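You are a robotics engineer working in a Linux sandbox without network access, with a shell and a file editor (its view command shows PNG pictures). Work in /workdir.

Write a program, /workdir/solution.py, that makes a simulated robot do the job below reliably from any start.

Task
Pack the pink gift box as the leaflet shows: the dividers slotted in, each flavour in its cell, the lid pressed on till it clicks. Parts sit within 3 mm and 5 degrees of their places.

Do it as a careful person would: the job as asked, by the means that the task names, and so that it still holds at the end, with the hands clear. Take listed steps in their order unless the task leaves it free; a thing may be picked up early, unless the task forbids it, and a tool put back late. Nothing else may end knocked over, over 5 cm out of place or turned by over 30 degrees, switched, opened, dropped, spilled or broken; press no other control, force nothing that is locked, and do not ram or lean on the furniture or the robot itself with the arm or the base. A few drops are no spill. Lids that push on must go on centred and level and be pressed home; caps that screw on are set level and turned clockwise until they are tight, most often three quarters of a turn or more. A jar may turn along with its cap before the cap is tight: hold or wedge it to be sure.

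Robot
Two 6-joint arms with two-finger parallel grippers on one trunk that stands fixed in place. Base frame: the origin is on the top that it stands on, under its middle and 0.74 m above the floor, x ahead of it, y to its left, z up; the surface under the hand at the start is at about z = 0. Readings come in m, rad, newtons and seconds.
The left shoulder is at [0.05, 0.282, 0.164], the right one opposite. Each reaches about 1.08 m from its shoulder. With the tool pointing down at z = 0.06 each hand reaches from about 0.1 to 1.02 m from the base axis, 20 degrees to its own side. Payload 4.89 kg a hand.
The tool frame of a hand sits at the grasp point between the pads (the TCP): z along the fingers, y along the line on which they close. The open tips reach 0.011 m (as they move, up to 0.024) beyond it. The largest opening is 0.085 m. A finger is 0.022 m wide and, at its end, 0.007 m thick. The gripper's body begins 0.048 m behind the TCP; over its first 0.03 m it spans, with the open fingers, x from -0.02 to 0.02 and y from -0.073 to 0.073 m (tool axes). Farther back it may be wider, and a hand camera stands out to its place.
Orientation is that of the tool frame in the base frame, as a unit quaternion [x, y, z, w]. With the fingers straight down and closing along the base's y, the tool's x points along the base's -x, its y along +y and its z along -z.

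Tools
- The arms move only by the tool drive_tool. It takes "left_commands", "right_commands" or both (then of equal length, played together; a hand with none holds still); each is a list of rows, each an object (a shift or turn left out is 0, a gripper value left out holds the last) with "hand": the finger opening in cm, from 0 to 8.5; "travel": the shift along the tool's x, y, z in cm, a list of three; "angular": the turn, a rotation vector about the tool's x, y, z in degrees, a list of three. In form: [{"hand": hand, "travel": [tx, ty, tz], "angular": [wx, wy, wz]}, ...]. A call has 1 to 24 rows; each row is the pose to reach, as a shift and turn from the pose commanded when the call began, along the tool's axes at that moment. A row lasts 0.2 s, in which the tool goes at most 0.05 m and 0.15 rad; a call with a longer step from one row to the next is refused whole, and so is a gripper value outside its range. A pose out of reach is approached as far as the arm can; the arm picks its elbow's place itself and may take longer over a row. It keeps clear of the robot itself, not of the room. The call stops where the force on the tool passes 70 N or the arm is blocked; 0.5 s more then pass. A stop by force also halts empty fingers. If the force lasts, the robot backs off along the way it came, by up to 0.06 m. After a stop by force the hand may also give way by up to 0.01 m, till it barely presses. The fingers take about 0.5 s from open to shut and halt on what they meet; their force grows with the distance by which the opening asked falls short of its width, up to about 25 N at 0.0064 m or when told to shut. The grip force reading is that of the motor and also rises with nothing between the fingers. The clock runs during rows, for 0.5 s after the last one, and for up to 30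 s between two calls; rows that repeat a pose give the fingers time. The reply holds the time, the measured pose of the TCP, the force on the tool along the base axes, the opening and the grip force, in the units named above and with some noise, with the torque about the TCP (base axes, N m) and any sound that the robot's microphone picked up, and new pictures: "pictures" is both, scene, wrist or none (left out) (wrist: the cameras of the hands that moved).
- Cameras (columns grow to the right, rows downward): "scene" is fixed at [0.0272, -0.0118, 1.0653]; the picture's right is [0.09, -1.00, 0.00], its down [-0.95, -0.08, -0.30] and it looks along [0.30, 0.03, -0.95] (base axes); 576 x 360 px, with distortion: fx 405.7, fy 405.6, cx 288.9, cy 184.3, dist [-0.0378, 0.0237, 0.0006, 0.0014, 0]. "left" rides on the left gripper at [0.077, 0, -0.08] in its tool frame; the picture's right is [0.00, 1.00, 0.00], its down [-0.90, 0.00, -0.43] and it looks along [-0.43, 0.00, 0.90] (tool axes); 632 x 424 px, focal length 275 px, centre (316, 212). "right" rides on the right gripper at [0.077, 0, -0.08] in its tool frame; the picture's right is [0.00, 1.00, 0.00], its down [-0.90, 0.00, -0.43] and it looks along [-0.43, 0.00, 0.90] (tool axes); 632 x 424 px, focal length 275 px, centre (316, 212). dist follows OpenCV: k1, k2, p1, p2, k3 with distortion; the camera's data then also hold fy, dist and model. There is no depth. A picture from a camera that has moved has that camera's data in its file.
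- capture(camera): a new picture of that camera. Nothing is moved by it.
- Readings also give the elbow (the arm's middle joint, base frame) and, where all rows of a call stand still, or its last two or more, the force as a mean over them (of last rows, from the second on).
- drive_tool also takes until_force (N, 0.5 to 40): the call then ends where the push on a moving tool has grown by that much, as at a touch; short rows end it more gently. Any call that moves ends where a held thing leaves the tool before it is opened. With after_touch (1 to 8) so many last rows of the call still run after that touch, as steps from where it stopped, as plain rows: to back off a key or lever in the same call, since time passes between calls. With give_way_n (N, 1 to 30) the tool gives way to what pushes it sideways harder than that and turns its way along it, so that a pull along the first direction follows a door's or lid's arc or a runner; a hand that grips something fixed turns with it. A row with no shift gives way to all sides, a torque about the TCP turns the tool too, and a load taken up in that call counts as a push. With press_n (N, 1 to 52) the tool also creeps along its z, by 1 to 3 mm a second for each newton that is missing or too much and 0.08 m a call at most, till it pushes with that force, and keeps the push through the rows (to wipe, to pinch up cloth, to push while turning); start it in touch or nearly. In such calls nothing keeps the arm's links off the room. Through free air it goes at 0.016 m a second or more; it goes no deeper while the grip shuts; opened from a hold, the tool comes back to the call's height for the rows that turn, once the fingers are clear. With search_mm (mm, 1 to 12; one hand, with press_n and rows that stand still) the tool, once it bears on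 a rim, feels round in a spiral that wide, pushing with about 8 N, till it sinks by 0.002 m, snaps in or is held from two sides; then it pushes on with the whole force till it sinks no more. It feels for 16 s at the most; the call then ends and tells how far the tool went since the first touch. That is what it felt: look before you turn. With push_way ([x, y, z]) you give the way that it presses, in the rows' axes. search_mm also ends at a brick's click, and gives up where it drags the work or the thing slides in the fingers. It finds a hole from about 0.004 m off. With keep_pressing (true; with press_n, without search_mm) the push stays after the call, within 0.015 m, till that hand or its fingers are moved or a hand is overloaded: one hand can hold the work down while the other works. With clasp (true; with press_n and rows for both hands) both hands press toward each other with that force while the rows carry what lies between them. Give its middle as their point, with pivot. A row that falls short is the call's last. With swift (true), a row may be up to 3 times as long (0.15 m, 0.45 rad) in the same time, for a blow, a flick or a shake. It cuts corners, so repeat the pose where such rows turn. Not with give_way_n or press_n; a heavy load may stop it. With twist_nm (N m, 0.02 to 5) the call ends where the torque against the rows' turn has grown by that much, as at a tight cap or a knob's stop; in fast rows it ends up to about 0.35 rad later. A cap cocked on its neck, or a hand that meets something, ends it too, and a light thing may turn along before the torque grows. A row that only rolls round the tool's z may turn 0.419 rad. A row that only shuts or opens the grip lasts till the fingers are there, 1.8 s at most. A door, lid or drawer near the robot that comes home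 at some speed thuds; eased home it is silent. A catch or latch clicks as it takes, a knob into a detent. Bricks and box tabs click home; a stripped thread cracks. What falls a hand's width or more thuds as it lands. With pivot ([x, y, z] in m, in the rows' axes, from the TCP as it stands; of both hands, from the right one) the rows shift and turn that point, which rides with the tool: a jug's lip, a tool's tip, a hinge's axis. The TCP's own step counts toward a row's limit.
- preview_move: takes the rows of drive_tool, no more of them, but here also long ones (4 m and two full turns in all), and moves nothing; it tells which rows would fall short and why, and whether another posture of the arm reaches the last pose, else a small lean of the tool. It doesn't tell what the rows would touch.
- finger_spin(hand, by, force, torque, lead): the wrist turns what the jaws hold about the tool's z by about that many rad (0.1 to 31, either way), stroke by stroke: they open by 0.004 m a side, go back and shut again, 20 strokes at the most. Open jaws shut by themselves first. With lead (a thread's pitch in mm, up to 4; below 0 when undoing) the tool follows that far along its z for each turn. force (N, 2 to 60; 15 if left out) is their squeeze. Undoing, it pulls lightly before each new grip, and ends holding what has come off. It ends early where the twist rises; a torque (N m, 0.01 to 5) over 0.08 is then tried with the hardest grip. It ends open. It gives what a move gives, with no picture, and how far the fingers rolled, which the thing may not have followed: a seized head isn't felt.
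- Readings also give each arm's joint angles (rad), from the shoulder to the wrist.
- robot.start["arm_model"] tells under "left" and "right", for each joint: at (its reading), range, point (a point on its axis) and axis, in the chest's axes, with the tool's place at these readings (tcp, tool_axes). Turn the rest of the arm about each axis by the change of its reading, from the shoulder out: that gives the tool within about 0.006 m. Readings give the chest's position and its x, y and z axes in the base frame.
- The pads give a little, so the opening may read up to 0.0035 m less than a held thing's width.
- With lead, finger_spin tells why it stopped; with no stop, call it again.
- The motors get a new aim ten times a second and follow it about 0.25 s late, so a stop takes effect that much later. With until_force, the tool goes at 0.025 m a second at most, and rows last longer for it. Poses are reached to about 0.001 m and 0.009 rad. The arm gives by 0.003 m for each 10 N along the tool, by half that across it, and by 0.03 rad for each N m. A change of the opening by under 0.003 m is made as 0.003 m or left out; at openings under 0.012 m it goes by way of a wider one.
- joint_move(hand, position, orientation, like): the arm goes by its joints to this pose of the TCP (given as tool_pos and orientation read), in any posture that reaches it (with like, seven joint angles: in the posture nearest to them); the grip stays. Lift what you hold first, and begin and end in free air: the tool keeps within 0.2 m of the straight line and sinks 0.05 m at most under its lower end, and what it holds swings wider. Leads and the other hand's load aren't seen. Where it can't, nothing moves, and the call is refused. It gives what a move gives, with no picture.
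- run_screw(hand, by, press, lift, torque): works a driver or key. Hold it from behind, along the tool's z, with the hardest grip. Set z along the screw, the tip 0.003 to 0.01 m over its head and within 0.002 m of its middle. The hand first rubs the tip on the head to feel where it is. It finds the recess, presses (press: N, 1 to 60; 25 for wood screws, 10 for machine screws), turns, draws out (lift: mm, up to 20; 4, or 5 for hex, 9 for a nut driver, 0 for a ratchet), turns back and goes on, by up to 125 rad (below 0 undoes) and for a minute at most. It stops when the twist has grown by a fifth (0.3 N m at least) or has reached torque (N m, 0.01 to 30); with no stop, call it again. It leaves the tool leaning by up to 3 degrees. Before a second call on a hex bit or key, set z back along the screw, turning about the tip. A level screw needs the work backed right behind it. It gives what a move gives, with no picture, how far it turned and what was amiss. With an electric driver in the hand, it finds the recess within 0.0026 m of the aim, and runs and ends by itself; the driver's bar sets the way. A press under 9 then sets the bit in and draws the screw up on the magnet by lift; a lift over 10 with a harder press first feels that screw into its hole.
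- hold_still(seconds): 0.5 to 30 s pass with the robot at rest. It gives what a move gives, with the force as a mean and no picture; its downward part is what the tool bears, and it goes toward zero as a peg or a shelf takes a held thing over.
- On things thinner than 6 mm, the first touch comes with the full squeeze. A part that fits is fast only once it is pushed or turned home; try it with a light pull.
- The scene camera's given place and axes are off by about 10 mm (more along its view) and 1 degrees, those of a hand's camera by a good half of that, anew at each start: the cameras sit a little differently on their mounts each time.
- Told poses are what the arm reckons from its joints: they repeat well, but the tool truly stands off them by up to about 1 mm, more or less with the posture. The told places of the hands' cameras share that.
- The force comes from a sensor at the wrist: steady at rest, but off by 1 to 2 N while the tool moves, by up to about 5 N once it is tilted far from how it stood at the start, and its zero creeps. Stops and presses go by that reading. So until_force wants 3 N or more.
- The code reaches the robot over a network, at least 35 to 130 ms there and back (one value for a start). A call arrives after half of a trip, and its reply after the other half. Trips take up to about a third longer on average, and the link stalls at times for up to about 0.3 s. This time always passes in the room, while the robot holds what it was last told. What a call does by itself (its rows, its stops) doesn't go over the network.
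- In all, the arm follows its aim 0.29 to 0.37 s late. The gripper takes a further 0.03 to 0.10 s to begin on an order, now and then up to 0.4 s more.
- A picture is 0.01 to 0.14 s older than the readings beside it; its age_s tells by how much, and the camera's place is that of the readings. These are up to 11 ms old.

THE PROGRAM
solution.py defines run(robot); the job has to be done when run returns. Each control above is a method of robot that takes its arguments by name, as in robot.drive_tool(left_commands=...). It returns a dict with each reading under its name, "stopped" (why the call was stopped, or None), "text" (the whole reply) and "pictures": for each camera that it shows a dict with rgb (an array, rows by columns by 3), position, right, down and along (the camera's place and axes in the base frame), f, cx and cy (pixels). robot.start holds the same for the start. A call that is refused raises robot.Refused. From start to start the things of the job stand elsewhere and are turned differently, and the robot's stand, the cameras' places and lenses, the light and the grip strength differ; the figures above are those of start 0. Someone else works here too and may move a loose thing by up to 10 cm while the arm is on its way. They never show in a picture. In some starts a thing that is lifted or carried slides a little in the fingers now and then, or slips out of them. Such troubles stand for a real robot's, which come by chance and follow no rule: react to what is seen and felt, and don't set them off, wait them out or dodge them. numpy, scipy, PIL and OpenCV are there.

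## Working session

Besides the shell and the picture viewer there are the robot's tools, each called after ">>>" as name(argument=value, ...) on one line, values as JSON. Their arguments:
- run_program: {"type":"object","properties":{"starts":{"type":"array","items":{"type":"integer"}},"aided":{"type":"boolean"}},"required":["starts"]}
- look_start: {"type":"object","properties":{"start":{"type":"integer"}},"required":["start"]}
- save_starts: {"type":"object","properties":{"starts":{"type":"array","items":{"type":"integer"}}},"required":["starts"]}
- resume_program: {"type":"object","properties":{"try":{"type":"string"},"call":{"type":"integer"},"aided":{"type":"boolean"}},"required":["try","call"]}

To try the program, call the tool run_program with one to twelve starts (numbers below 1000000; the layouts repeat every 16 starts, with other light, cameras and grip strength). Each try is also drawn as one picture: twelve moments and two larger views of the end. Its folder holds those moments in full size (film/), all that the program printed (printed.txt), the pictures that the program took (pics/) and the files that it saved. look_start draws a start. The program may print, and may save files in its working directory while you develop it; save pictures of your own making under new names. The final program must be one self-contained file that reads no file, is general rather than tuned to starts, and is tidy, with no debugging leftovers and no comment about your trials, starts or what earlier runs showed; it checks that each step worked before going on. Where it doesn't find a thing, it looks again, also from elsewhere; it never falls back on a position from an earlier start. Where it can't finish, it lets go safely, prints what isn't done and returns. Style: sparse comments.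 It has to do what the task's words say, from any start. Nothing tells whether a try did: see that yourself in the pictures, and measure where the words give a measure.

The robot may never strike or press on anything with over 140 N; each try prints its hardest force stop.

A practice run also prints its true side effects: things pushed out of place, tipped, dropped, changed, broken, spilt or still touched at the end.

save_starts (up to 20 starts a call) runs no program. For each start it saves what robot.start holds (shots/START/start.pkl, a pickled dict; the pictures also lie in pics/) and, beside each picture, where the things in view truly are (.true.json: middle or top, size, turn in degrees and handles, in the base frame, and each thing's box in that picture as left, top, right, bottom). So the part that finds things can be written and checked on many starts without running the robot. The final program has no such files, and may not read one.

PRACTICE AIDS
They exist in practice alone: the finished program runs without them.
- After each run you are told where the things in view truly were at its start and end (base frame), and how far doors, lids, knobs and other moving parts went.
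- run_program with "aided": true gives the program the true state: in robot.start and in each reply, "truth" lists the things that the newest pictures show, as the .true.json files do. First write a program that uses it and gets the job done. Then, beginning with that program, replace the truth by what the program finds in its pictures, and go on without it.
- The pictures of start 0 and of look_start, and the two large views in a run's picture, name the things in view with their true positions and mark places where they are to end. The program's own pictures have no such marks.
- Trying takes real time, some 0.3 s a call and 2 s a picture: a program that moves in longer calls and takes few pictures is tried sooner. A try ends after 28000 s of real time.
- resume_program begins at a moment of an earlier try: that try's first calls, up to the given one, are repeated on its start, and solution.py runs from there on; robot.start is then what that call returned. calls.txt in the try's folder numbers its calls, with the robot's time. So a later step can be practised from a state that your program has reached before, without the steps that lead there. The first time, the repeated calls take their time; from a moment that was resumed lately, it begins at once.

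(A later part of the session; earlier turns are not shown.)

View /tmp/a.png

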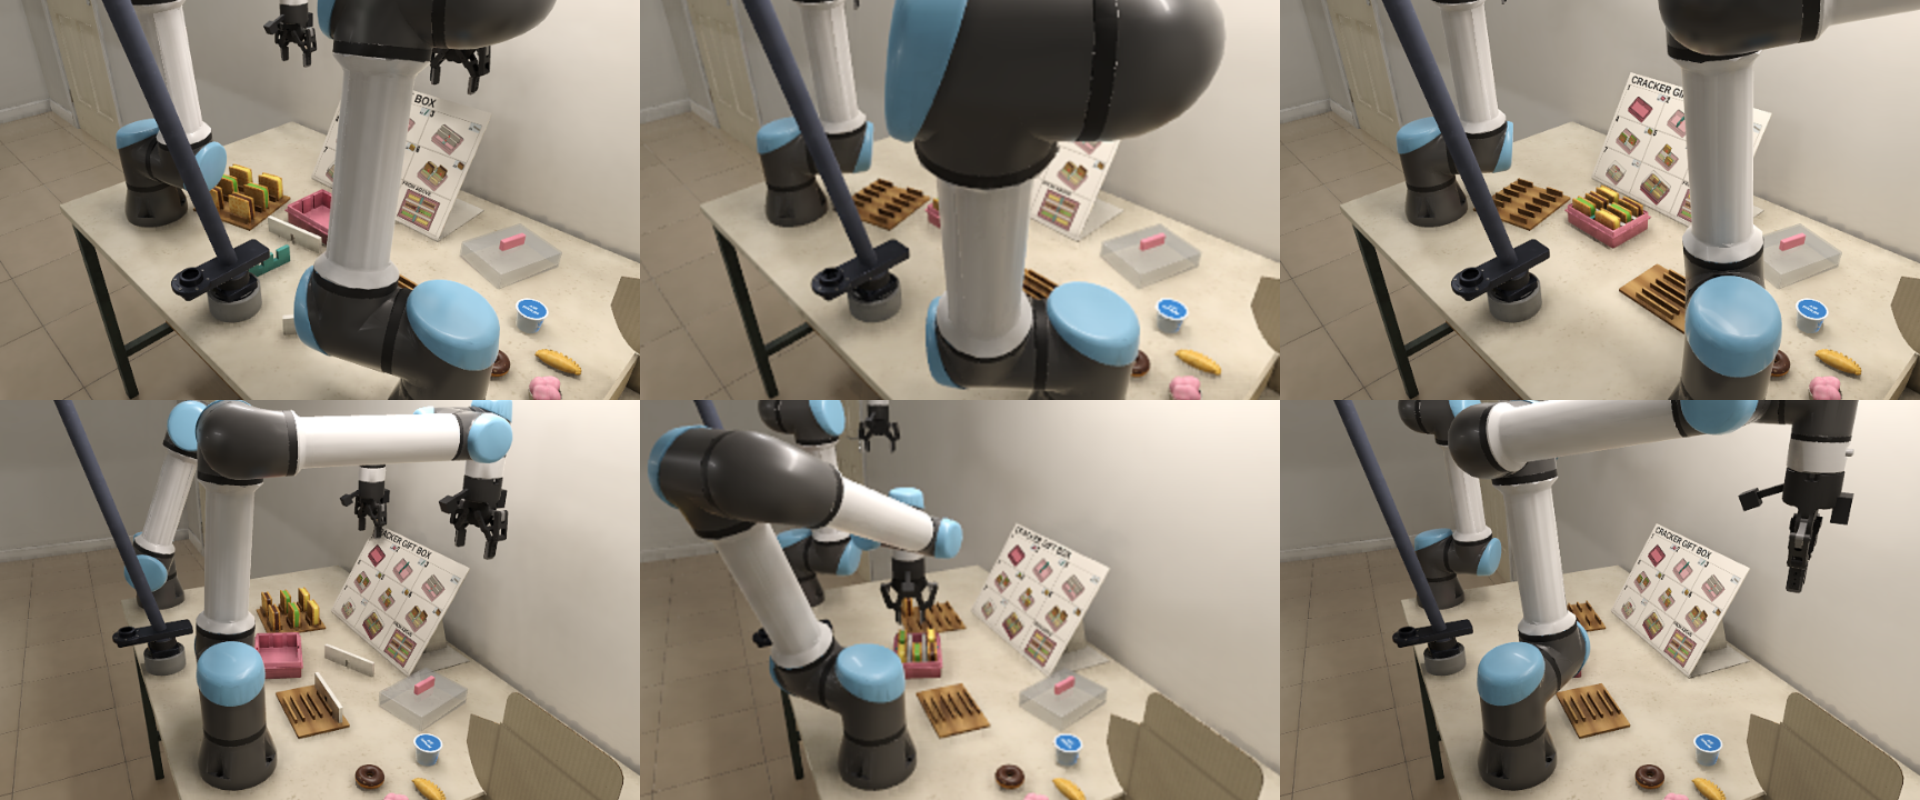

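```bash
cd /workdir && ls && wc -l src/* && cat dev/off.py && tail -30 runs/032_start76/printed.txt && tail -30 runs/032_start76/calls.txt
```

```text
__pycache__
build.sh
dev
final_v1.py
final_v2.py
final_v3.py
pics
runs
shots
solution.py
src
src_v2
start0
summ.py
   76 src/a_head.py
  106 src/b_shapes.py
  258 src/c_find.py
  216 src/c_see.py
  257 src/d_arm.py
  766 src/e_job.py
 1679 total
from v import *
import json,io,contextlib
def off_pics(run,openings=None):
    ref=pickle.load(open('/workdir/runs/016_start7/log.pkl','rb')); mounts={l['side']:l['mount'] for l in ref}; del ref
    arms={k:types.SimpleNamespace(mount=mounts[k],lens=np.eye(4),calibrated=False,side=k) for k in mounts}
    class Lazy(dict):
        def __missing__(s,n):
            f=glob.glob(f'/workdir/runs/{run}/pics/{n:03d}_*t.png')[0]; shot=json.load(open(f[:-3]+'json')); shot['rgb']=cv2.imread(f)[...,::-1].copy()
            p=Picture(arms[f[:-4].split('_')[-1]],shot,0.085); p.raw=shot['rgb']; s[n]=p; return p
    P=Lazy(); N=sorted({int(os.path.basename(f).split('_')[0]) for f in glob.glob(f'/workdir/runs/{run}/pics/*t.png')})[1:]
    return arms,P,N
def off_cal(arms,P,N,box):
    for side in arms:
        Q=[P[n] for n in N[:17] if P[n].arm.side==side][:8]
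        b=fit(SHAPES['box'],box,Q,ON_TABLE,(20,12,8,4),calibrate=True)[0]; arms[side].calibrated=True
        b,q=fit(SHAPES['box'],b,Q,ON_TABLE,(4,3,2),calibrate=True); print(side,q,b[:2,3]*1000,arms[side].lens[:3,3]*1000,np.degrees(rotvec(arms[side].lens)))
def sheet(P,ns,crop=(156,476,60,380),size=320,cols=4):
    ims=[]
    for n in ns:
        im=cv2.resize(P[n].raw[crop[2]:crop[3],crop[0]:crop[1]],(size,size),interpolation=cv2.INTER_CUBIC); cv2.putText(im,str(n),(2,16),0,0.6,(0,0,255),2); ims.append(im)
    while len(ims)%cols: ims.append(ims[0]*0)
    cv2.imwrite('/tmp/a.png',np.vstack([np.hstack(ims[i:i+cols]) for i in range(0,len(ims),cols)])[...,::-1])
def timeline(run,N,lo,hi):
    L=[l.split() for l in open(f'/workdir/runs/{run}/calls.txt')]; it=iter(N); out=[]; t0=0; cur=0
    for l in L:
        t=float(l[1])
        if l[3].startswith('cap'):
            cur=next(it,0); s='[%d/%s]'%(cur,l[0])
        elif l[3].startswith('pre'): s=''
        else: s='%.1f'%(t-t0)
        t0=t
        if lo<=cur<=hi and s: out.append(s)
    print(' '.join(out))
pandan: it slipped out of the fingers
pandan: it slipped out of the fingers
lid: it was not found within reach
lid: it was not found within reach
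lid: it was not found within reach
lid: it was not found within reach
lid: it was not found within reach
lid: it was not found within reach
lid: it was not found within reach
lid: it was not found within reach
lid: it was not found within reach
lid: it was not found within reach
lid: it was not found within reach
lid: it was not found within reach
Stopped, as the lid part could not be packed. Not packed: lid.
530 797.8 s capture
531 797.8 s preview_move
532 801.6 s drive_tool
533 801.6 s capture
534 807.1 s drive_tool
535 807.1 s preview_move
536 808.9 s drive_tool
537 808.9 s preview_move
538 809.0 s capture
539 809.1 s preview_move
540 810.5 s drive_tool
541 810.5 s capture
542 810.7 s preview_move
543 815.6 s drive_tool
544 818.0 s drive_tool
545 818.1 s preview_move
546 820.4 s drive_tool
547 820.5 s capture
548 820.5 s preview_move
549 824.7 s drive_tool
550 824.8 s capture
551 824.8 s preview_move
552 826.8 s drive_tool
553 826.8 s capture
554 826.9 s preview_move
555 829.5 s drive_tool
556 829.5 s capture
557 833.4 s preview_move
558 838.3 s drive_tool
559 839.5 s drive_tool
```

```bash
cd /workdir && cat src/e_job.py
```

```text
# ---------------------------------------------------------------- grips

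# How deep the fingers take a part from above, and how far from its middle they may.
TOP_GRIPS = {"teal": (0.023, (0, 0.036)), "white": (0.023, (0.021, 0.04)), "lid": (0.019, (0,)),
             **dict.fromkeys(FLAVOURS, (0.0155, (0,)))}
Grip = collections.namedtuple("Grip", "cost tool width")


def top_grips(kind):
    """Ways to hold a part by its faces, fit for setting it in; the tool is given in the part's frame."""
    depth, offsets = TOP_GRIPS[kind]
    width = SHAPES[kind].size[1]
    for offset, lean in itertools.product(offsets, (0, 0.2, -0.2, 0.4, -0.4)):
        tips = pointing_down((-offset, 0, SHAPES[kind].top - depth + 0.011 * abs(lean)), 0, lean)
        yield Grip(0.03 * abs(lean) + 0.02 * (offset != offsets[0]), tips @ shift(z=-finger_reach(width)), width)


def edge_grips(kind):
    """Ways to hold a part that lies on a face."""
    _, thick, width = BULK[kind]
    offsets = () if kind == "lid" else (0,) if kind in FLAVOURS else (0.039, -0.039, 0.01, -0.01, 0)
    for offset, flip, lean in itertools.product(offsets, (0, np.pi), (0, 0.2, -0.2)):
        tips = shift(offset, max(0.0022 - thick / 2, -0.007) + 0.011 * abs(lean), width / 2) @ turn(X, -np.pi / 2)
        tool = tips @ pointing_down((0, 0, 0), flip, lean) @ shift(z=-finger_reach(width))
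        yield Grip(0.1 + 0.05 * abs(lean) + 0.01 * (abs(offset) < 0.02), tool, width)


def squeeze(kind, width):
    """The opening to ask for; a cracker gets about half the full force."""
    return width - 0.0039 if kind in FLAVOURS else 0.0


def let_go(kind, width):
    return width + (0.0068 if kind in FLAVOURS else 0.013)


def is_from_top(hold):
    return abs(hold[2, 1]) < 0.5


def centred(kind, hold):
    """The hold as the closing fingers leave it: square and midway between them."""
    middle, across = SHAPES[kind].middle, hold[:3, np.abs(hold[1, :3]).argmax()]
    square = Rotation.align_vectors([Y * np.sign(across[1])], [across])[0].as_matrix()
    return pose(apply(hold, middle) * (1, 0, 1), square @ hold[:3, :3]) @ shift(*-middle)


def solids(kind, frame):
    length, width, height = BULK[kind]
    if kind == "box":
        return ([block(frame @ shift(side * 0.0768, 0, 0.023), (0.0053, 0.0615, 0.023)) for side in (-1, 1)]
                + [block(frame @ shift(0, side * 0.056, 0.023), (0.082, 0.0055, 0.023)) for side in (-1, 1)])
    body = [block(frame @ shift(z=height / 2), (length / 2, width / 2, height / 2))]
    return body + [block(frame @ shift(z=0.051), (0.03, 0.006, 0.012))] * (kind == "lid")


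def load_spheres(kind, hold):
    radius = min(BULK[kind][1] / 2, 0.02)
    spans = [np.linspace(radius, size - radius, int(np.ceil(size / 0.022))) for size in BULK[kind]]
    points = apply(hold, np.array(list(itertools.product(*spans))) - np.multiply(BULK[kind], (0.5, 0.5, 0)))
    return np.c_[points, np.full(len(points), radius)]


# ---------------------------------------------------------------- the job

TABLE = block(shift(0.3, 0, -0.5), (2, 2, 0.5))
# Room left for whatever stands on the table: low things in the work area, tall ones to its sides.
CLUTTER = [block(shift(0.3, 0, -0.5), (2, 2, 0.572))] + [block(shift(0.6, side), (0.4, 0.42, 0.3)) for side in (-1, 1)]
WORK_MIDDLE, WORK_RADIUS = np.array([0.3, 0.0]), 0.58
NEAR_PARK, FAR_PARK = 0.9, 2.65
HOVER, CARRY = 0.08, 0.095
ON_TABLE = 0.02, 0.02, 0, 0, 0, 0.1
SIDEWAYS, LENGTHWAYS = ((0, 0.05), (0, -0.05)), ((0.05, 0), (-0.05, 0))
# Small shifts (x, y, yaw) to try when a part stands on the edge of its slot.
FEELERS = np.multiply(sorted(itertools.product((0, 1, -1, 2, -2), (0, 1, -1, 2, -2), (0, 1, -1)),
                             key=lambda step: np.square(step) @ (1, 1.1, 2.5))[1:21], (0.0012, 0.0007, 0.007))


def camera_at(arm, position, yaw, lean=0.3):
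    tool = pointing_down((0, 0, 0), yaw, lean)
    return shift(*(position - apply(tool, arm.mount[:3, 3]))) @ tool


def wall(x):
    return block(shift(x + 1), (1, 2, 2))


def backed(tool, length=HOVER):
    return tool @ shift(z=-length)


class Job:
    def __init__(self, robot):
        self.arms = [Arm(robot, "right"), Arm(robot, "left")]
        self.behind = [block(shift(0.7, 0, 0.14), (0.26, 0.6, 0.14)), wall(0.63)]
        self.box = None
        self.loose = {kind: [] for kind in TOP_GRIPS}
        self.packed = {}
        self.kind = self.held = None
        self.upset, self.missed, self.barred = False, [], []
        self.overview, self.bare = [], None
        self.surveys = self.searches = 0

    # ---- moving

    def other(self, arm):
        return self.arms[arm is self.arms[0]]

    def carry_height(self):
        """A divider rides higher, as an end of it may swing down."""
        return CARRY + 0.04 * bool(self.held and self.held[0] in DIVIDERS)

    def things(self):
        known = [(kind, frame) for kind, found in self.loose.items() for sure, frame in found if sure > 0.5]
        known += [(kind, self.box @ place) for kind, place in self.packed.values()] + [("box", self.box)]
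        return [solid for kind, frame in known for solid in solids(kind, frame)]

    def try_go(self, arm, goal):
        other = self.other(arm)
        obstacles = MAST + self.behind + CLUTTER + other.as_obstacles()
        if len(other.load):
            obstacles += solids(self.held[0], other.aim @ self.held[1])
        for path in itertools.islice(arm.routes(goal, obstacles), 6):
            if arm.reaches(path[np.linspace(0, len(path) - 1, min(24, len(path))).astype(int)]):
                arrived = arm.follow(path, rest=1)
                if arm.reply["stopped"]:
                    raise Trouble("the hand was stopped on its way")
                return arrived
        return False

    def go(self, arm, goal):
        if not self.try_go(arm, goal):
            raise Trouble("there was no clear way for the arm")

    def work_with(self, arm, heading=NEAR_PARK):
        """Parks the other arm."""
        other, self.arm = self.other(arm), arm
        if not other.is_parked(heading) and not self.try_go(other, other.parked(heading)):
            self.go(arm, arm.parked(NEAR_PARK))
            self.go(other, other.parked(heading))

    def rise(self, arm):
        """Lifts the hand and its load over the things on the table."""
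        spheres = np.vstack([hand_spheres(arm.grip), arm.load])
        lack = self.carry_height() - (apply(arm.aim, spheres[:, :3])[:, 2] - spheres[:, 3]).min()
        if lack > 0.005:
            start = arm.aim
            first = backed(start, min(lack, 0.025))
            arm.move([first], pace=0.25)
            arm.move([shift(z=lack + start[2, 3] - first[2, 3]) @ first], rest=1)

    def room_at(self, arm, tool, opening, obstacles):
        """The empty hand's clearance on its way in to a pose; the fingers may come near the things themselves."""
        if arm.clearance([tool], self.things() + [TABLE], opening, NO_LOAD)[0] < 0:
            return -1.0
        return min(0.025, arm.clearance([tool, backed(tool)], MAST + self.behind + obstacles, opening, NO_LOAD).min())

    # ---- looking

    def views(self, arm, tools):
        pictures = [arm.look() for tool in tools if self.try_go(arm, tool)]
        if not pictures:
            raise Trouble("the camera could not be brought over the table")
        return pictures

    def side_view(self, arm, steps=SIDEWAYS + LENGTHWAYS):
        """A picture from a little to one side, for depth."""
        start = arm.aim
        for step in steps:
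            if self.try_go(arm, start @ shift(*step)):
                return [arm.look()]
        return []

    def views_around(self, point):
        tools = []
        for yaw, side in ((-1.2, -1), (0, 0), (1.2, 1)):
            position = max(point[0] - 0.04, 0.22), point[1] - 0.06 * side, 0.36 if point[0] < 0.35 else 0.44
            tools.append(camera_at(self.arm, position, yaw, 0.0 if self.held else 0.3))
        return self.views(self.arm, tools)

    def survey(self, arm):
        """Pictures of the whole table, from other places each time."""
        spots = [(0.4, 0.3, 0), (0.32, 0.17, -2.2), (0.3, -0.08, -1.57), (0.36, -0.05, 0)]
        jitter = np.random.default_rng(self.surveys).uniform(-1, 1, (len(spots), 3)) * (0.05, 0.08, 0.6) * (self.surveys > 1)
        self.surveys += 1
        return self.views(arm, [camera_at(arm, (x, arm.sign * y, 0.44), arm.sign * yaw) for x, y, yaw in spots + jitter])

    def guess_box(self, arm, survey):
        """The likeliest place of the box for a camera whose mount is not yet known; it sets the arm's lens to suit."""
        shape, guesses = SHAPES["box"], [(0.0, None, np.eye(4))]
        plan = plan_view(survey, evidence_for("pink"), 0.04, WORK_MIDDLE, WORK_RADIUS)
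        starts = [upright((x, y, 0), yaw) for x, y, yaw in bars(plan, WORK_MIDDLE, *shape.size[:2], 5)]
        for start in starts + [self.box] * (self.box is not None):
            arm.lens = np.eye(4)
            box, quality = fit(shape, start, survey, ON_TABLE, (20, 12, 8, 4, 3), calibrate=True)
            if quality > 0.75 and sum(picture.shows(box[:3, 3] + corner) for picture in survey for corner in shape.corners) > 8:
                guesses.append((quality, box, arm.lens))
        _, box, arm.lens = max(guesses, key=lambda guess: guess[0])
        return box

    def calibrate(self, arm):
        """Finds the box and the leaflet, and from several views of the box how the arm's camera really sits."""
        shape = SHAPES["box"]
        arm.lens, arm.calibrated = np.eye(4), False
        survey = self.survey(arm)
        box = self.guess_box(arm, survey)
        if box is None:
            raise Trouble("the box was not found")
        leaflet = find_leaflet(self.overview + survey)
        print("leaflet", leaflet and (leaflet[0][:3, 3], leaflet[1]), find_leaflet.last)  #DBG
        if leaflet:
            foot, width = leaflet
            self.behind = [block(foot @ shift(0, 0.05, 0.155), (max(0.43 - width / 2, 0.22), 0.055, 0.16)),
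                            wall(foot[0, 3] + 0.19)]
        close = []
        turns = [pointing_down((*box[:2, 3], height), yaw_of(box) + quarter * np.pi / 2)
                 for quarter, height in enumerate((0.13, 0.17, 0.13, 0.17))]
        for tool in sorted(turns, key=lambda tool: arm.posture(tool[None])[1][0]):
            aside = unit(np.r_[WORK_MIDDLE - box[:2, 3], 0])
            if any(self.try_go(arm, shift(*(aside + Z) * step) @ tool) for step in (0, 0.03, 0.06)):
                close.append(arm.look())
        box = fit(shape, box, survey + close, ON_TABLE, (16, 8, 4), calibrate=True)[0]
        arm.calibrated = True
        box = fit(shape, box, survey + close, ON_TABLE, (4, 3, 2), calibrate=True)[0]
        qualities = [fit(shape, box, [picture], [1e-6] * 6, (3,))[1] for picture in close]
        print("calibrated", arm.side, arm.lens[:3, 3] * 1000, np.degrees(rotvec(arm.lens)), np.array(qualities))  #DBG
        if len(close) < 2 or min(qualities) < 0.55 or np.mean(qualities) < 0.8:
            arm.calibrated = False
            raise Trouble("the views of the box do not agree")
        self.box = self.facing(box)
        self.overview += survey

    def facing(self, frame):
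        """Keeps the same end of the box in front, for it looks alike both ways round."""
        last = -Y if self.box is None else self.box[:3, 0]
        return frame if frame[:3, 0] @ last > 0 else frame @ turn(Z, np.pi)

    def take_stock(self):
        for arm in self.arms:
            arm.follow([shift(z=max(0, 0.4 - arm.aim[2, 3])) @ arm.aim])
        for attempt, arm in itertools.product(range(5), self.arms[::-1]):
            try:
                if not arm.calibrated:
                    self.work_with(arm, FAR_PARK if attempt % 2 else NEAR_PARK)
                    self.calibrate(arm)
            except Trouble as trouble:
                print(f"{arm.side} camera: {trouble}")
        if not all(arm.calibrated for arm in self.arms):
            raise Trouble("the box was not found")
        self.note(self.overview)
        bare = plan_view(self.overview, lambda picture: picture.colour("white"), 0.0, WORK_MIDDLE, WORK_RADIUS) > 0.4
        self.bare = (ndimage.distance_transform_edt(bare) - ndimage.distance_transform_edt(~bare)).astype(np.float32) * CELL

    def bare_room(self, points):
        """How far the bare table reaches around the points; below zero where it is taken."""
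        return sample(self.bare, (points[:, :2] - WORK_MIDDLE + WORK_RADIUS) / CELL).min()

    def wanted(self, kind):
        return sum(name == kind and step not in self.packed for step, (name, _) in enumerate(STEPS))

    def note(self, pictures, middle=WORK_MIDDLE, radius=WORK_RADIUS):
        """Replaces what is known of the loose parts that the pictures cover within the radius."""
        for kind in filter(self.wanted, self.loose):
            found = find(kind, pictures, middle, radius)
            if kind in DIVIDERS or kind == self.kind != "lid":
                found += find(kind, pictures, middle, radius, lying=True)
            if kind == self.kind:
                found += find_tumbled(kind, pictures, middle, radius)
            unseen = [(sure, frame) for sure, frame in self.loose[kind] if norm(frame[:2, 3] - middle[:2]) > radius
                      or sum(picture.shows(middle_of(kind, frame)) for picture in pictures) < 2]
            self.keep(kind, found + unseen)

    def keep(self, kind, found):
        """Lists the likeliest of these as the loose parts of this kind, with one that is in the box's way first."""
        found = distinct(kind, [(sure, frame) for sure, frame in found if sure > 0.25 and self.may_be_loose(kind, frame)])
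        found = [(sure if rank < self.wanted(kind) else min(sure, 0.5), frame) for rank, (sure, frame) in enumerate(found)]
        self.loose[kind] = sorted(found, key=lambda item: not (item[0] > 0.5 and self.is_over_box(kind, item[1])))
        print("noted", kind, [(round(sure, 2), frame[:3, 3].round(3).tolist(), "lying" * is_lying(frame)) for sure, frame in self.loose[kind]])  #DBG

    def is_over_box(self, kind, frame, margin=0.018):
        return (np.abs(apply(inverse(self.box), middle_of(kind, frame))) < np.divide(BULK["box"], 2) + margin)[:2].all()

    def may_be_loose(self, kind, frame):
        middle = middle_of(kind, frame)
        if frame[0, 3] < -0.04 or any(distance(middle, obstacle) < 0.012 for obstacle in self.behind + MAST):
            return False
        others = [solids(name, other)[0] for name, found in self.loose.items() for sure, other in found if name != kind and sure > 0.7]
        if self.upset and kind == self.kind and any(distance(middle, solid) < 0.002 for solid in others):
            return False
        misses = sum(norm((middle - point)[:2]) < 0.045 for point, _ in self.missed)
        if kind == self.kind and misses > 2 + self.searches and not self.is_over_box(kind, frame):
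            return False
< truncated lines 294-478 >
...atch(shape, [picture.tool @ move @ hold for move in moves], [picture], slack)
            pitched = sagged(shape, frame, picture) if may_swing and sure > 0.35 else frame
            sure, frame = (sure, frame) if pitched is frame else match(shape, pitched, [picture], slack)
            change = inverse(picture.tool @ hold) @ frame  #DBG
            print("held", round(sure, 2), change[:3, 3] * 1000, np.degrees(rotvec(change)))  #DBG
            return sure, frame

        sure, frame = matched([shift(x, 0, z) for x in along[:1 if kind in FLAVOURS else 3] for z in (0, 0.007)], 0)
        if sure < (0.85 if may_swing else 0.55):
            pivots, depths = np.array([0, 1, -1, 2, -2, 3, -3, 4, -4]) * 0.16, np.arange(4 if may_swing else 2) * 0.007
            moves = [shift(x, 0, z) @ turn(Y, pivot) for pivot in pivots for x in along for z in depths]
            if may_swing:
                tips, top = finger_reach(picture.opening), apply(hold, shape.top * Z)[2]
                moves += [shift(z=tips) @ turn(X, roll) @ shift(z=-0.003 - top) for roll in (0.2, -0.2, 0.4, -0.4)]
            wide = matched(moves, 0.025 * may_swing)
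            if sure < 0.55 or wide[0] > sure + 0.17:
                sure, frame = wide
        if sure < 0.35:
            raise Trouble("it does not sit in the fingers as it should")
        self.hold(kind, inverse(picture.tool) @ frame)

    def meetings(self, place):
        """Ways for the other hand to take the held part from above, as (giver's tool, part's frame, grip), the best first."""
        giver, taker = self.arm, self.other(self.arm)
        kind, hold = self.held
        grips = [(same, grip) for same in symmetries(kind) for grip in top_grips(kind)]
        costs = [grip.cost + 0.05 * (not self.ways_in(taker, FAR_PARK, kind, inverse(grip.tool), place)) for _, grip in grips]
        found = []
        for x, y, yaw, quarter in itertools.product((0.28, 0.34, 0.4), (-0.14, 0, 0.14), (-0.6, 0, 0.6), range(4)):
            tool = upright((x, y, 0.17), yaw) @ turn(X, np.pi - giver.sign * 0.8) @ turn(Z, quarter * np.pi / 2)
            frames = [tool @ hold @ same for same, _ in grips]
            tools = np.array([frame @ grip.tool for frame, (_, grip) in zip(frames, grips)])
            around = MAST + self.behind + CLUTTER
            room = np.minimum(taker.clearance(tools, around, 0.04), taker.clearance(tools @ shift(z=-HOVER), around, 0.04))
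            room = np.where(tools[:, 2, 2] < -0.5, np.minimum(room, giver.clearance([tool, backed(tool)], around).min()), -1)
            if room.max() > 0.01:
                between = taker.clearance(tools, giver.as_obstacles(tool), 0.04)
                over_box = 0.02 * (norm(tool[:2, 3] - self.box[:2, 3]) < 0.13)
                found += [(costs[i] + over_box - min(room[i], 0.03) - min(between[i], 0.01), tool, frames[i], grips[i][1])
                          for i in np.flatnonzero((room > 0.01) & (between > 0.001))]
        return [item[1:] for item in sorted(found, key=lambda item: item[0])]

    def hand_over(self, place):
        """Passes a part that was picked up by its edges to the other hand."""
        giver, taker = self.arm, self.other(self.arm)
        kind = self.held[0]
        if kind not in FLAVOURS:
            self.see_held(giver.look())
        for tool, frame, grip in self.meetings(place)[:10]:
            taker.set_grip(grip.width + 0.02)
            if self.try_go(giver, tool) and self.try_go(taker, backed(frame @ grip.tool)) and taker.reaches([frame @ grip.tool]):
                break
            self.work_with(giver)
        else:
            raise Trouble("the hands found no place to meet")
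        frame = giver.tool @ inverse(tool) @ frame
        fingers = [apply(giver.tool, solid) for solid in gripper_corners(giver.opening)]
        starts = [shift(*giver.tool[:3, 2] * slid) @ frame for slid in (0, 0.005, 0.01)]
        pictures = [taker.look()] + self.side_view(taker)
        sure, seen = best_match(SHAPES[kind], starts, pictures, (0.003, 0.004, 0.003, 0.03, 0.02, 0.03), lambda _: fingers)
        print("handover", tool[:3, 3], grip.cost, round(sure, 2), (inverse(frame) @ seen)[:3, 3] * 1000, np.degrees(rotvec(inverse(frame) @ seen)))  #DBG
        if sure < 0.25:
            raise Trouble("the other hand does not see it where it should be")
        self.take(taker, kind, seen, grip)
        giver.load = NO_LOAD
        giver.set_grip(min(giver.opening + 0.016, 0.085))
        giver.move([backed(giver.aim)], pace=0.3)
        taker.move([backed(taker.aim, 0.03)], pace=0.5)
        self.work_with(taker)

    # ---- setting down

    def free_spots(self, kind):
        """Places on the bare table with room for the part, the roomiest first."""
        obstacles, spots = self.things() + self.behind + MAST, []
        length, width = BULK[kind][:2]
        outline = np.array(list(itertools.product(np.linspace(-length, length, 7) / 2, np.linspace(-width, width, 5) / 2, [0.01])))
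        for x, y, yaw in itertools.product(np.arange(0.16, 0.5, 0.02), np.arange(-0.4, 0.41, 0.02), np.arange(4) * np.pi / 4):
            points = apply(upright((x, y, 0), yaw), outline)
            if self.bare_room(points) > 0.005:
                least = min(self.bare_room(points), *(distance(points, obstacle).min() for obstacle in obstacles))
                spots.append((min(least, 0.04) - 0.04 * norm((x, y) - WORK_MIDDLE), upright((x, y, 0), yaw)))
        return [spot for _, spot in ranked(spots)]

    def set_down(self):
        """Puts the held part on a free spot of the table."""
        arm, (kind, hold) = self.arm, self.held
        _, thick, height = BULK[kind]
        rest = np.eye(4) if is_from_top(hold) else shift(0, height / 2, thick / 2) @ turn(X, np.pi / 2)
        parked, taken = self.other(arm).as_obstacles()[:8], []
        for spot, flip in itertools.product(self.free_spots(kind)[:200], (0, np.pi)):
            frame = spot @ turn(Z, flip) @ rest
            tool = frame @ inverse(hold)
            if any(gap(spot, other)[0] < 0.06 for other in taken) or self.room_at(arm, shift(z=0.003) @ tool, arm.opening + 0.015, parked) < 0.01:
                continue
            if self.try_go(arm, shift(z=self.carry_height()) @ tool):
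                if arm.follow([shift(z=0.03) @ tool], pace=0.1, until_force=4):
                    arm.follow([shift(z=-0.004) @ tool], pace=0.025, until_force=3)
                if arm.tool[2, 3] - tool[2, 3] < 0.007 + 0.004 * len(taken):
                    self.loose[kind].insert(0, (1.0, frame))
                    return self.release()
                self.rise(arm)
                taken.append(spot)
        raise Trouble("there was no room to put it down")

    def release(self):
        arm, kind = self.arm, self.held[0]
        self.held, arm.load = None, NO_LOAD
        arm.set_grip(min(let_go(kind, arm.opening), 0.085))
        arm.move([backed(arm.aim, 0.025)], pace=0.25)
        arm.move([shift(z=HOVER - 0.025) @ arm.aim], rest=1)

    def free_hands(self):
        """After a mishap: puts down what is held, or looks where it fell."""
        fell_at = None
        if self.held and not len(self.arm.load):
            fell_at, self.held = (self.arm.tool @ self.held[1])[:3, 3], None
        for arm in self.arms:
            self.rise(arm)
        self.work_with(self.arm, FAR_PARK if self.other(self.arm).is_parked(FAR_PARK) else NEAR_PARK)
        if self.held:
            self.set_down()
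        if fell_at is not None:
            self.look_over(fell_at)

    # ---- setting in

    def hover(self, place):
        """Carries the held part high over its place; returns the place, turned the way that suits the arm."""
        arm, hold, height = self.arm, self.held[1], self.carry_height()

        def effort(way):
            rolls = arm.posture(np.array([arm.aim, self.over(way[1], height)]))[1]
            return 0.001 * abs(rolls[1] - rolls[0]) - way[0]

        for heading in (NEAR_PARK, FAR_PARK)[self.other(arm).is_parked(FAR_PARK):]:
            for _, turned in sorted(self.ways_in(arm, heading, *self.held, place), key=effort):
                self.work_with(arm, heading)
                seated = self.box @ turned @ inverse(hold)
                if self.try_go(arm, self.over(turned, height)) and arm.reaches([shift(z=-0.004) @ seated]):
                    return turned
                self.barred.append((arm, heading, seated))
        raise Trouble("it cannot be set in with this grip")

    def over(self, place, height):
        return self.box @ shift(z=height - place[2, 3]) @ place @ inverse(self.held[1])

    def bring(self, place):
        """Brings the held part to just over its place, as two looks confirm; returns the part's seat."""
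        arm = self.arm
        low, least = (0.078, 0.6) if self.held[0] == "lid" else (RIM + 0.014, 0.75)
        for _ in range(5):
            turned = self.hover(place)
            for height in (self.carry_height(), low):
                aimed = self.over(turned, height)
                if height == low and not arm.follow([self.over(turned, 0.085), aimed], pace=0.1, rest=2, until_force=4):
                    raise Trouble("something is in the way")
                picture = arm.look()
                self.see_held(picture)
                if not self.see_box([picture], least):
                    self.rise(arm)
                    self.seek_box()
                    least = 0.5
                    break
                if norm((aimed - self.over(turned, height))[:2, 3]) > 0.004 or gap(aimed, self.over(turned, height))[1] > 0.06:
                    self.rise(arm)
                    break
            else:
                return self.box @ turned
        raise Trouble("the box or the part keeps moving")

    def feel_in(self, seat):
        """Lowers the part, feeling for the slot where it catches; True once it is far enough in to settle by itself."""
        arm, (kind, hold) = self.arm, self.held
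        free, taps, lowest = arm.force[2], 6 if kind in FLAVOURS else 28, np.inf
        goal, feelers = seat, []
        height = min((arm.tool @ hold)[2, 3], RIM + 0.014) - seat[2, 3]
        while height > -0.006:
            height -= 0.006
            arm.aim = blend(arm.aim, arm.tool, 0.6)
            arrived = arm.follow([shift(z=height) @ goal @ inverse(hold)], pace=0.025, rest=2, until_force=3)
            left = (arm.tool @ hold)[2, 3] - seat[2, 3]
            off = inverse(seat) @ arm.tool @ hold  #DBG
            if arrived and arm.force[2] - free < 2:
                continue
            print("   in %.1f" % (1000 * height), off[:3, 3] * 1000, np.degrees(rotvec(off)), arm.force, arrived)  #DBG
            if left < 0.008:
                break
            guided = kind in DIVIDERS and left < 0.027
            if left < lowest - 0.002:
                lowest, feelers = left, [goal @ upright((x, y, 0), yaw) for x, y, yaw in FEELERS[:2 if guided else 20]]
            if not taps or not feelers:
                return guided
            goal, height, taps = feelers.pop(0), max(left, lowest) + 0.001, taps - 1
            arm.move([shift(z=height - left) @ arm.aim, shift(z=height) @ goal @ inverse(hold)], pace=0.025, rest=1)
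        return True

    def press_home(self):
        """Presses the lid down in small steps till it clicks, and a little more."""
        arm, free, enough = self.arm, self.arm.force[2], 58
        arm.heard = ""
        for _ in range(30):
            arm.follow([shift(z=-0.0015) @ arm.aim], rest=2)
            print("   lid", arm.tool[:3, 3] * 1000, arm.force, arm.heard)  #DBG
            clicked, push = "snap" in arm.heard or "click" in arm.heard, arm.force[2] - free
            if clicked:
                enough = min(enough, push + 6)
            if push > enough:
                break
        arm.move([shift(z=0.0005) @ arm.tool], pace=0.1, rest=2)
        return clicked

    def set_in(self, place):
        for _ in range(3):
            if self.feel_in(self.bring(place)) and (self.held[0] != "lid" or self.press_home()):
                return self.release()
            self.rise(self.arm)
            self.seek_box()
        raise Trouble("it does not go in")

    def check_seat(self, kind, place):
        """Looks whether the part is in its place; one that sits amiss is listed as loose."""
        pictures = [self.arm.look()]
        for steps in (SIDEWAYS + LENGTHWAYS, LENGTHWAYS + SIDEWAYS):
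            pictures += self.side_view(self.arm, steps)
            self.see_box(pictures)
            seat = self.box @ place
            sure, frame = match_seated(kind, seat, pictures)
            off, within = middle_of(kind, frame) - middle_of(kind, seat), 0.01 if kind == "lid" else 0.003
            print("seated", kind, round(sure, 2), (middle_of(kind, inverse(seat) @ frame) - SHAPES[kind].middle) * 1000, np.degrees(rotvec(inverse(seat) @ frame)))  #DBG
            if sure > 0.45 and norm(off) < within and off[2] < 0.003 and gap(seat, frame)[1] < 0.08:
                return
        if sure > 0.45:
            self.loose[kind].insert(0, (1.0, frame))
        else:
            self.look_over(self.box[:3, 3])
        raise Trouble("it does not sit in its place")

    def pack(self, step):
        self.kind, place = kind, place = STEPS[step]
        self.searches, self.missed = 0, []
        for attempt in range(12):
            try:
                self.upset = attempt > 0
                if self.upset:
                    self.free_hands()
                self.fetch(kind, place)
                if not is_from_top(self.held[1]):
                    self.hand_over(place)
                self.set_in(place)
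                self.check_seat(kind, place)
                self.packed[step] = kind, place
                return
            except Trouble as trouble:
                print(f"{kind}: {trouble}")
        raise Trouble(f"the {kind} part could not be packed")

    def pack_all(self):
        for step in range(len(STEPS)):
            print("==", STEPS[step][0])  #DBG
            self.pack(step)

    def stand_back(self):
        """Puts down what is still held and parks both arms."""
        try:
            if self.held:
                self.free_hands()
        except Trouble:
            if self.held and len(self.arm.load):
                self.arm.follow([shift(z=-self.arm.aim[2, 3]) @ self.arm.aim], pace=0.05, until_force=4)
                self.release()
        for arm in self.arms:
            self.rise(arm)
        self.work_with(self.arm)
        self.go(self.arm, self.arm.parked(NEAR_PARK))


def run(robot):
    job = Job(robot)
    try:
        job.take_stock()
        job.pack_all()
    except Trouble as trouble:
        left = [kind for step, (kind, _) in enumerate(STEPS) if step not in job.packed]
        print(f"Stopped, as {trouble}. Not packed: {', '.join(left)}.")
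    try:
        job.stand_back()
    except Trouble as trouble:
        print(f"The arms are not parked: {trouble}.")
```

```bash
cd /workdir && sed -n 288,482p src/e_job.py
```

```text
        others = [solids(name, other)[0] for name, found in self.loose.items() for sure, other in found if name != kind and sure > 0.7]
        if self.upset and kind == self.kind and any(distance(middle, solid) < 0.002 for solid in others):
            return False
        misses = sum(norm((middle - point)[:2]) < 0.045 for point, _ in self.missed)
        if kind == self.kind and misses > 2 + self.searches and not self.is_over_box(kind, frame):
            return False
        lifted = middle[2] - SHAPES[kind].middle[2]
        if kind == "lid" and self.is_over_box(kind, frame) and lifted < 0.025:
            return False
        return not any(name == kind and overlap(kind, frame, self.box @ place) and lifted < 0.015
                       for name, place in self.packed.values())

    def covers(self, picture, box):
        """The corners of what hides the box."""
        parts = [(kind, box @ place) for kind, place in self.packed.values() if kind in FLAVOURS]
        if self.held:
            parts.append((self.held[0], picture.tool @ self.held[1]))
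        return [apply(frame, SHAPES[kind].corners) for kind, frame in parts]

    def box_shape(self):
        return SHAPES["box under lid" if self.kind == "lid" else "box"]

    def match_box(self, box, pictures):
        """How sure it is that the box is near this frame, and the fitted frame; a far shift has to fit clearly better."""
        near, far = (fit(self.box_shape(), box, pictures, (0.01, 0.01, 0, 0, 0, 0.1), reaches,
                         lambda picture: self.covers(picture, box)) for reaches in ((3, 3, 2), (8, 5, 3, 2)))
        frame, quality = near if gap(near[0], far[0])[0] > 0.002 and near[1] > far[1] - 0.08 else far
        return quality, frame

    def see_box(self, pictures, least=0.5):
        """Updates the box's place; False if it is not where it was."""
        sure, box = self.match_box(self.box, pictures)
        print("box", round(sure, 2), (box - self.box)[:2, 3] * 1000, np.degrees(yaw_of(inverse(self.box) @ box)).round(2))  #DBG
        if sure > least:
            self.box = box
        return sure > least

    def seek_box(self):
        for attempt in range(4):
            pictures = self.survey(self.arm) if attempt else self.views_around(self.box[:3, 3])
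            plan = plan_view(pictures, evidence_for(self.box_shape().stuff[0]), 0.04, WORK_MIDDLE, WORK_RADIUS)
            starts = [upright((x, y, 0), yaw) for x, y, yaw in bars(plan, WORK_MIDDLE, *BULK["box"][:2], 5, rim_score)]
            found = [self.match_box(self.facing(start), pictures) for start in starts if self.may_be_loose("box", start)]
            sure, box = max(found, key=lambda item: item[0], default=(0, None))
            print("sought box", sure, box is not None and box[:2, 3])  #DBG
            if sure > 0.6:
                self.box = box
                return
        raise Trouble("the box was not found")

    def look_over(self, point):
        """Looks round a point, and brings the box and the loose parts there up to date."""
        self.arm.set_grip(0.085)
        pictures = self.views_around(point)
        if norm(point[:2] - self.box[:2, 3]) < 0.1 and not self.see_box(pictures):
            self.seek_box()
        self.note(pictures, point[:2], 0.2)

    # ---- picking

    def is_barred(self, arm, heading, tool):
        """Whether the robot has turned down a pose like this one."""
        return any(which is arm and heading <= parked and np.all(np.less(gap(tool, other), (0.012, 0.1)))
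                   for which, parked, other in self.barred)

    def ways_in(self, arm, heading, kind, hold, place):
        """The turns of the place that the arm can set the part into, as (clearance, place)."""
        parked = self.other(arm).as_obstacles(self.other(arm).parked(heading))[:8]
        opening, ways = let_go(kind, SHAPES[kind].size[1]), []
        for turned in (place, place @ turn(Z, np.pi)):
            tool = self.box @ turned @ inverse(hold)
            if not self.is_barred(arm, heading, tool):
                ways.append((self.room_at(arm, tool, opening, parked), turned))
        return [way for way in ways if way[0] > 0]

    def plans(self, kind, frame, place):
        """Ways to pick the part, as (arm, the other's heading, the part's frame, grip, opening), the best first."""
        plans = []
        for arm, heading in itertools.product(self.arms, (NEAR_PARK, FAR_PARK)):
            other = self.other(arm)
            parked = other.as_obstacles(other.parked(heading))[:8]
            change = 0.004 * (arm is not self.arm) + 0.002 * (not other.is_parked(heading))
            for same, grip in itertools.product(symmetries(kind), [*top_grips(kind), *edge_grips(kind)]):
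                tool, hold = frame @ same @ grip.tool, inverse(grip.tool)
                if tool[2, 2] > -0.65:
                    continue
                ways = self.ways_in(arm, heading, kind, hold, place) if is_from_top(hold) else [(0.025, place)]
                at_box = max((room for room, _ in ways), default=-0.05)
                lifted = arm.clearance([shift(z=CARRY) @ tool], MAST + parked, grip.width, load_spheres(kind, hold))[0]
                for spare in (0.022, 0.008):
                    opening = grip.width + spare
                    room = min(self.room_at(arm, tool, opening, parked), lifted)
                    risk = 0.05 * sum(norm(tool[:3, 3] - point) < 0.015 and opening > wide - 0.001 for point, wide in self.missed)
                    tips = apply(tool, corners((-0.011, -opening / 2 - 0.007, 0.022), (0.011, opening / 2 + 0.007, 0.022)))
                    if tips[:, 2].min() < 0.026 and not is_from_top(hold):
                        risk += 5 * np.clip(0.005 - self.bare_room(tips), 0, 0.02)
                    if room > 0:
                        cost = grip.cost + change + risk + 0.03 * tool[2, 2] - min(room, at_box) - 0.5 * spare
                        plans.append((cost, arm, heading, frame @ same, grip, opening))
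        return [plan[1:] for plan in sorted(plans, key=lambda plan: plan[0])]

    def approach(self, kind, frame, place):
        """Brings a hand over the part; returns the part's frame as that hand takes it, and the grip."""
        plans = (plan for plan in self.plans(kind, frame, place) if not self.is_barred(*plan[:2], plan[2] @ plan[3].tool))
        for arm, heading, frame, grip, opening in itertools.islice(plans, 24):
            self.work_with(arm, heading)
            arm.set_grip(opening)
            if self.try_go(arm, backed(frame @ grip.tool)) and arm.reaches([frame @ grip.tool, shift(z=0.05) @ backed(frame @ grip.tool, 0.025)]):
                print("plan", kind, arm.side, heading, round(grip.cost, 3), round(opening, 4), frame[:3, 3] * 1000)  #DBG
                return frame, grip
            self.barred.append((arm, heading, frame @ grip.tool))
        print("no plan", kind, frame[:3, 3])  #DBG
        return None, None

    def search(self):
        if self.searches == 6:
            raise Trouble("it was not found within reach")
        self.work_with(self.other(self.arm) if self.searches % 2 else self.arm)
        self.arm.set_grip(0.085)
        self.note(self.survey(self.arm))
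        self.searches += 1

    def look_closely(self, kind, frame):
        """Matches the part under the hand; returns how sure that is, and its frame."""
        pictures, along = [self.arm.look()], (0, 0.007, -0.007, 0.014, -0.014)
        askew = is_askew(frame) or bool(self.missed)
        seen, fitted = match_loose(kind, frame, pictures, along, askew)
        if seen > 0.3 or self.upset:
            pictures += self.side_view(self.arm)
            seen, fitted = match_loose(kind, fitted, pictures, along[:3], askew)
        if self.upset or 0.3 < seen < 0.6:
            middle, toppled = middle_of(kind, frame), 0.045 * (kind in DIVIDERS)
            rivals = [(sure, other) for sure, other in find_tumbled(kind, pictures, middle, 0.12) if overlap(kind, frame, other)
                      or norm((middle_of(kind, other) - middle)[:2]) < toppled and self.may_be_loose(kind, other)]
            seen, fitted = ranked([(seen, fitted)] + rivals)[0]
        if kind in FLAVOURS and is_lying(fitted) and len(pictures) == 2:
            seen, fitted = ranked(match_face(match_face(start, pictures)[1], pictures) for start in (frame, fitted) if is_lying(start))[0]
        if self.is_over_box(kind, fitted, -0.01):
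            fitted = resting(SHAPES[kind], fitted, FLOOR)
        return seen, min((fitted @ same for same in symmetries(kind)), key=lambda turned: gap(frame, turned)[1])

    def fetch(self, kind, place):
        for _ in range(14):
            while not self.loose[kind]:
                self.search()
            sure, known = self.loose[kind].pop(0)
            frame, grip = self.approach(kind, known, place)
            if grip is None:
                continue
            seen, fitted = self.look_closely(kind, frame)
            print("close", round(seen, 2), (inverse(frame) @ fitted)[:3, 3] * 1000, np.degrees(rotvec(inverse(frame) @ fitted)), fitted[:3, 3] * 1000)  #DBG
            if seen < 0.4 or not self.may_be_loose(kind, fitted):
                if sure > 0.5:
                    self.look_over(frame[:3, 3])
                continue
            self.loose[kind].insert(0, (1.0, fitted))
            if np.all(np.less(gap(frame, fitted), (0.007, 0.15))):
                self.take(self.arm, kind, fitted, grip)
                self.loose[kind].pop(0)
                return self.rise(self.arm)
        raise Trouble("it could not be picked up")

    def take(self, arm, kind, frame, grip):
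        tool, opening = frame @ grip.tool, arm.grip
        arm.move([backed(tool, 0.06), backed(tool, 0.035)], rest=2)
        free, arm.aim = arm.force, blend(arm.aim, arm.tool, 0.6)
        if arm.follow([tool], pace=0.05, rest=2, until_force=5) and norm(arm.force - free) < 3:
            arm.set_grip(squeeze(kind, grip.width))
            print("gripped", arm.opening, arm.reply[arm.side + "_finger_force"], arm.force)  #DBG
            if abs(arm.opening - grip.width) < 0.003 and arm.reply[arm.side + "_finger_force"] > 4:
                self.arm = arm
                return self.hold(kind, centred(kind, inverse(arm.tool) @ frame))
            arm.set_grip(opening)
        print("missed", arm.force - free, (inverse(tool) @ arm.tool)[:3, 3] * 1000)  #DBG
        self.missed.append((tool[:3, 3], opening))
        arm.move([backed(arm.aim, 0.04)], pace=0.25)
        raise Trouble("the fingers did not get it")

    def hold(self, kind, frame):
        self.held = kind, frame
        self.arm.load = load_spheres(kind, frame)

    def see_held(self, picture):
        """Measures how far the part has slid or turned between the fingers."""
        kind, hold = self.held
        shape, along = SHAPES[kind].in_hand(), (0, 0.007, -0.007)
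        may_swing = kind in DIVIDERS and is_from_top(hold)

        def matched(moves, sway):
            slack = (0.001, 0.001, 0.004, sway, 0.006 + sway, 0.01) if is_from_top(hold) else (0.002, 0.004, 0.001, 0.01, 0.01, 0.03)
            sure, frame = best_match(shape, [picture.tool @ move @ hold for move in moves], [picture], slack)
            pitched = sagged(shape, frame, picture) if may_swing and sure > 0.35 else frame
            sure, frame = (sure, frame) if pitched is frame else match(shape, pitched, [picture], slack)
            change = inverse(picture.tool @ hold) @ frame  #DBG
            print("held", round(sure, 2), change[:3, 3] * 1000, np.degrees(rotvec(change)))  #DBG
```

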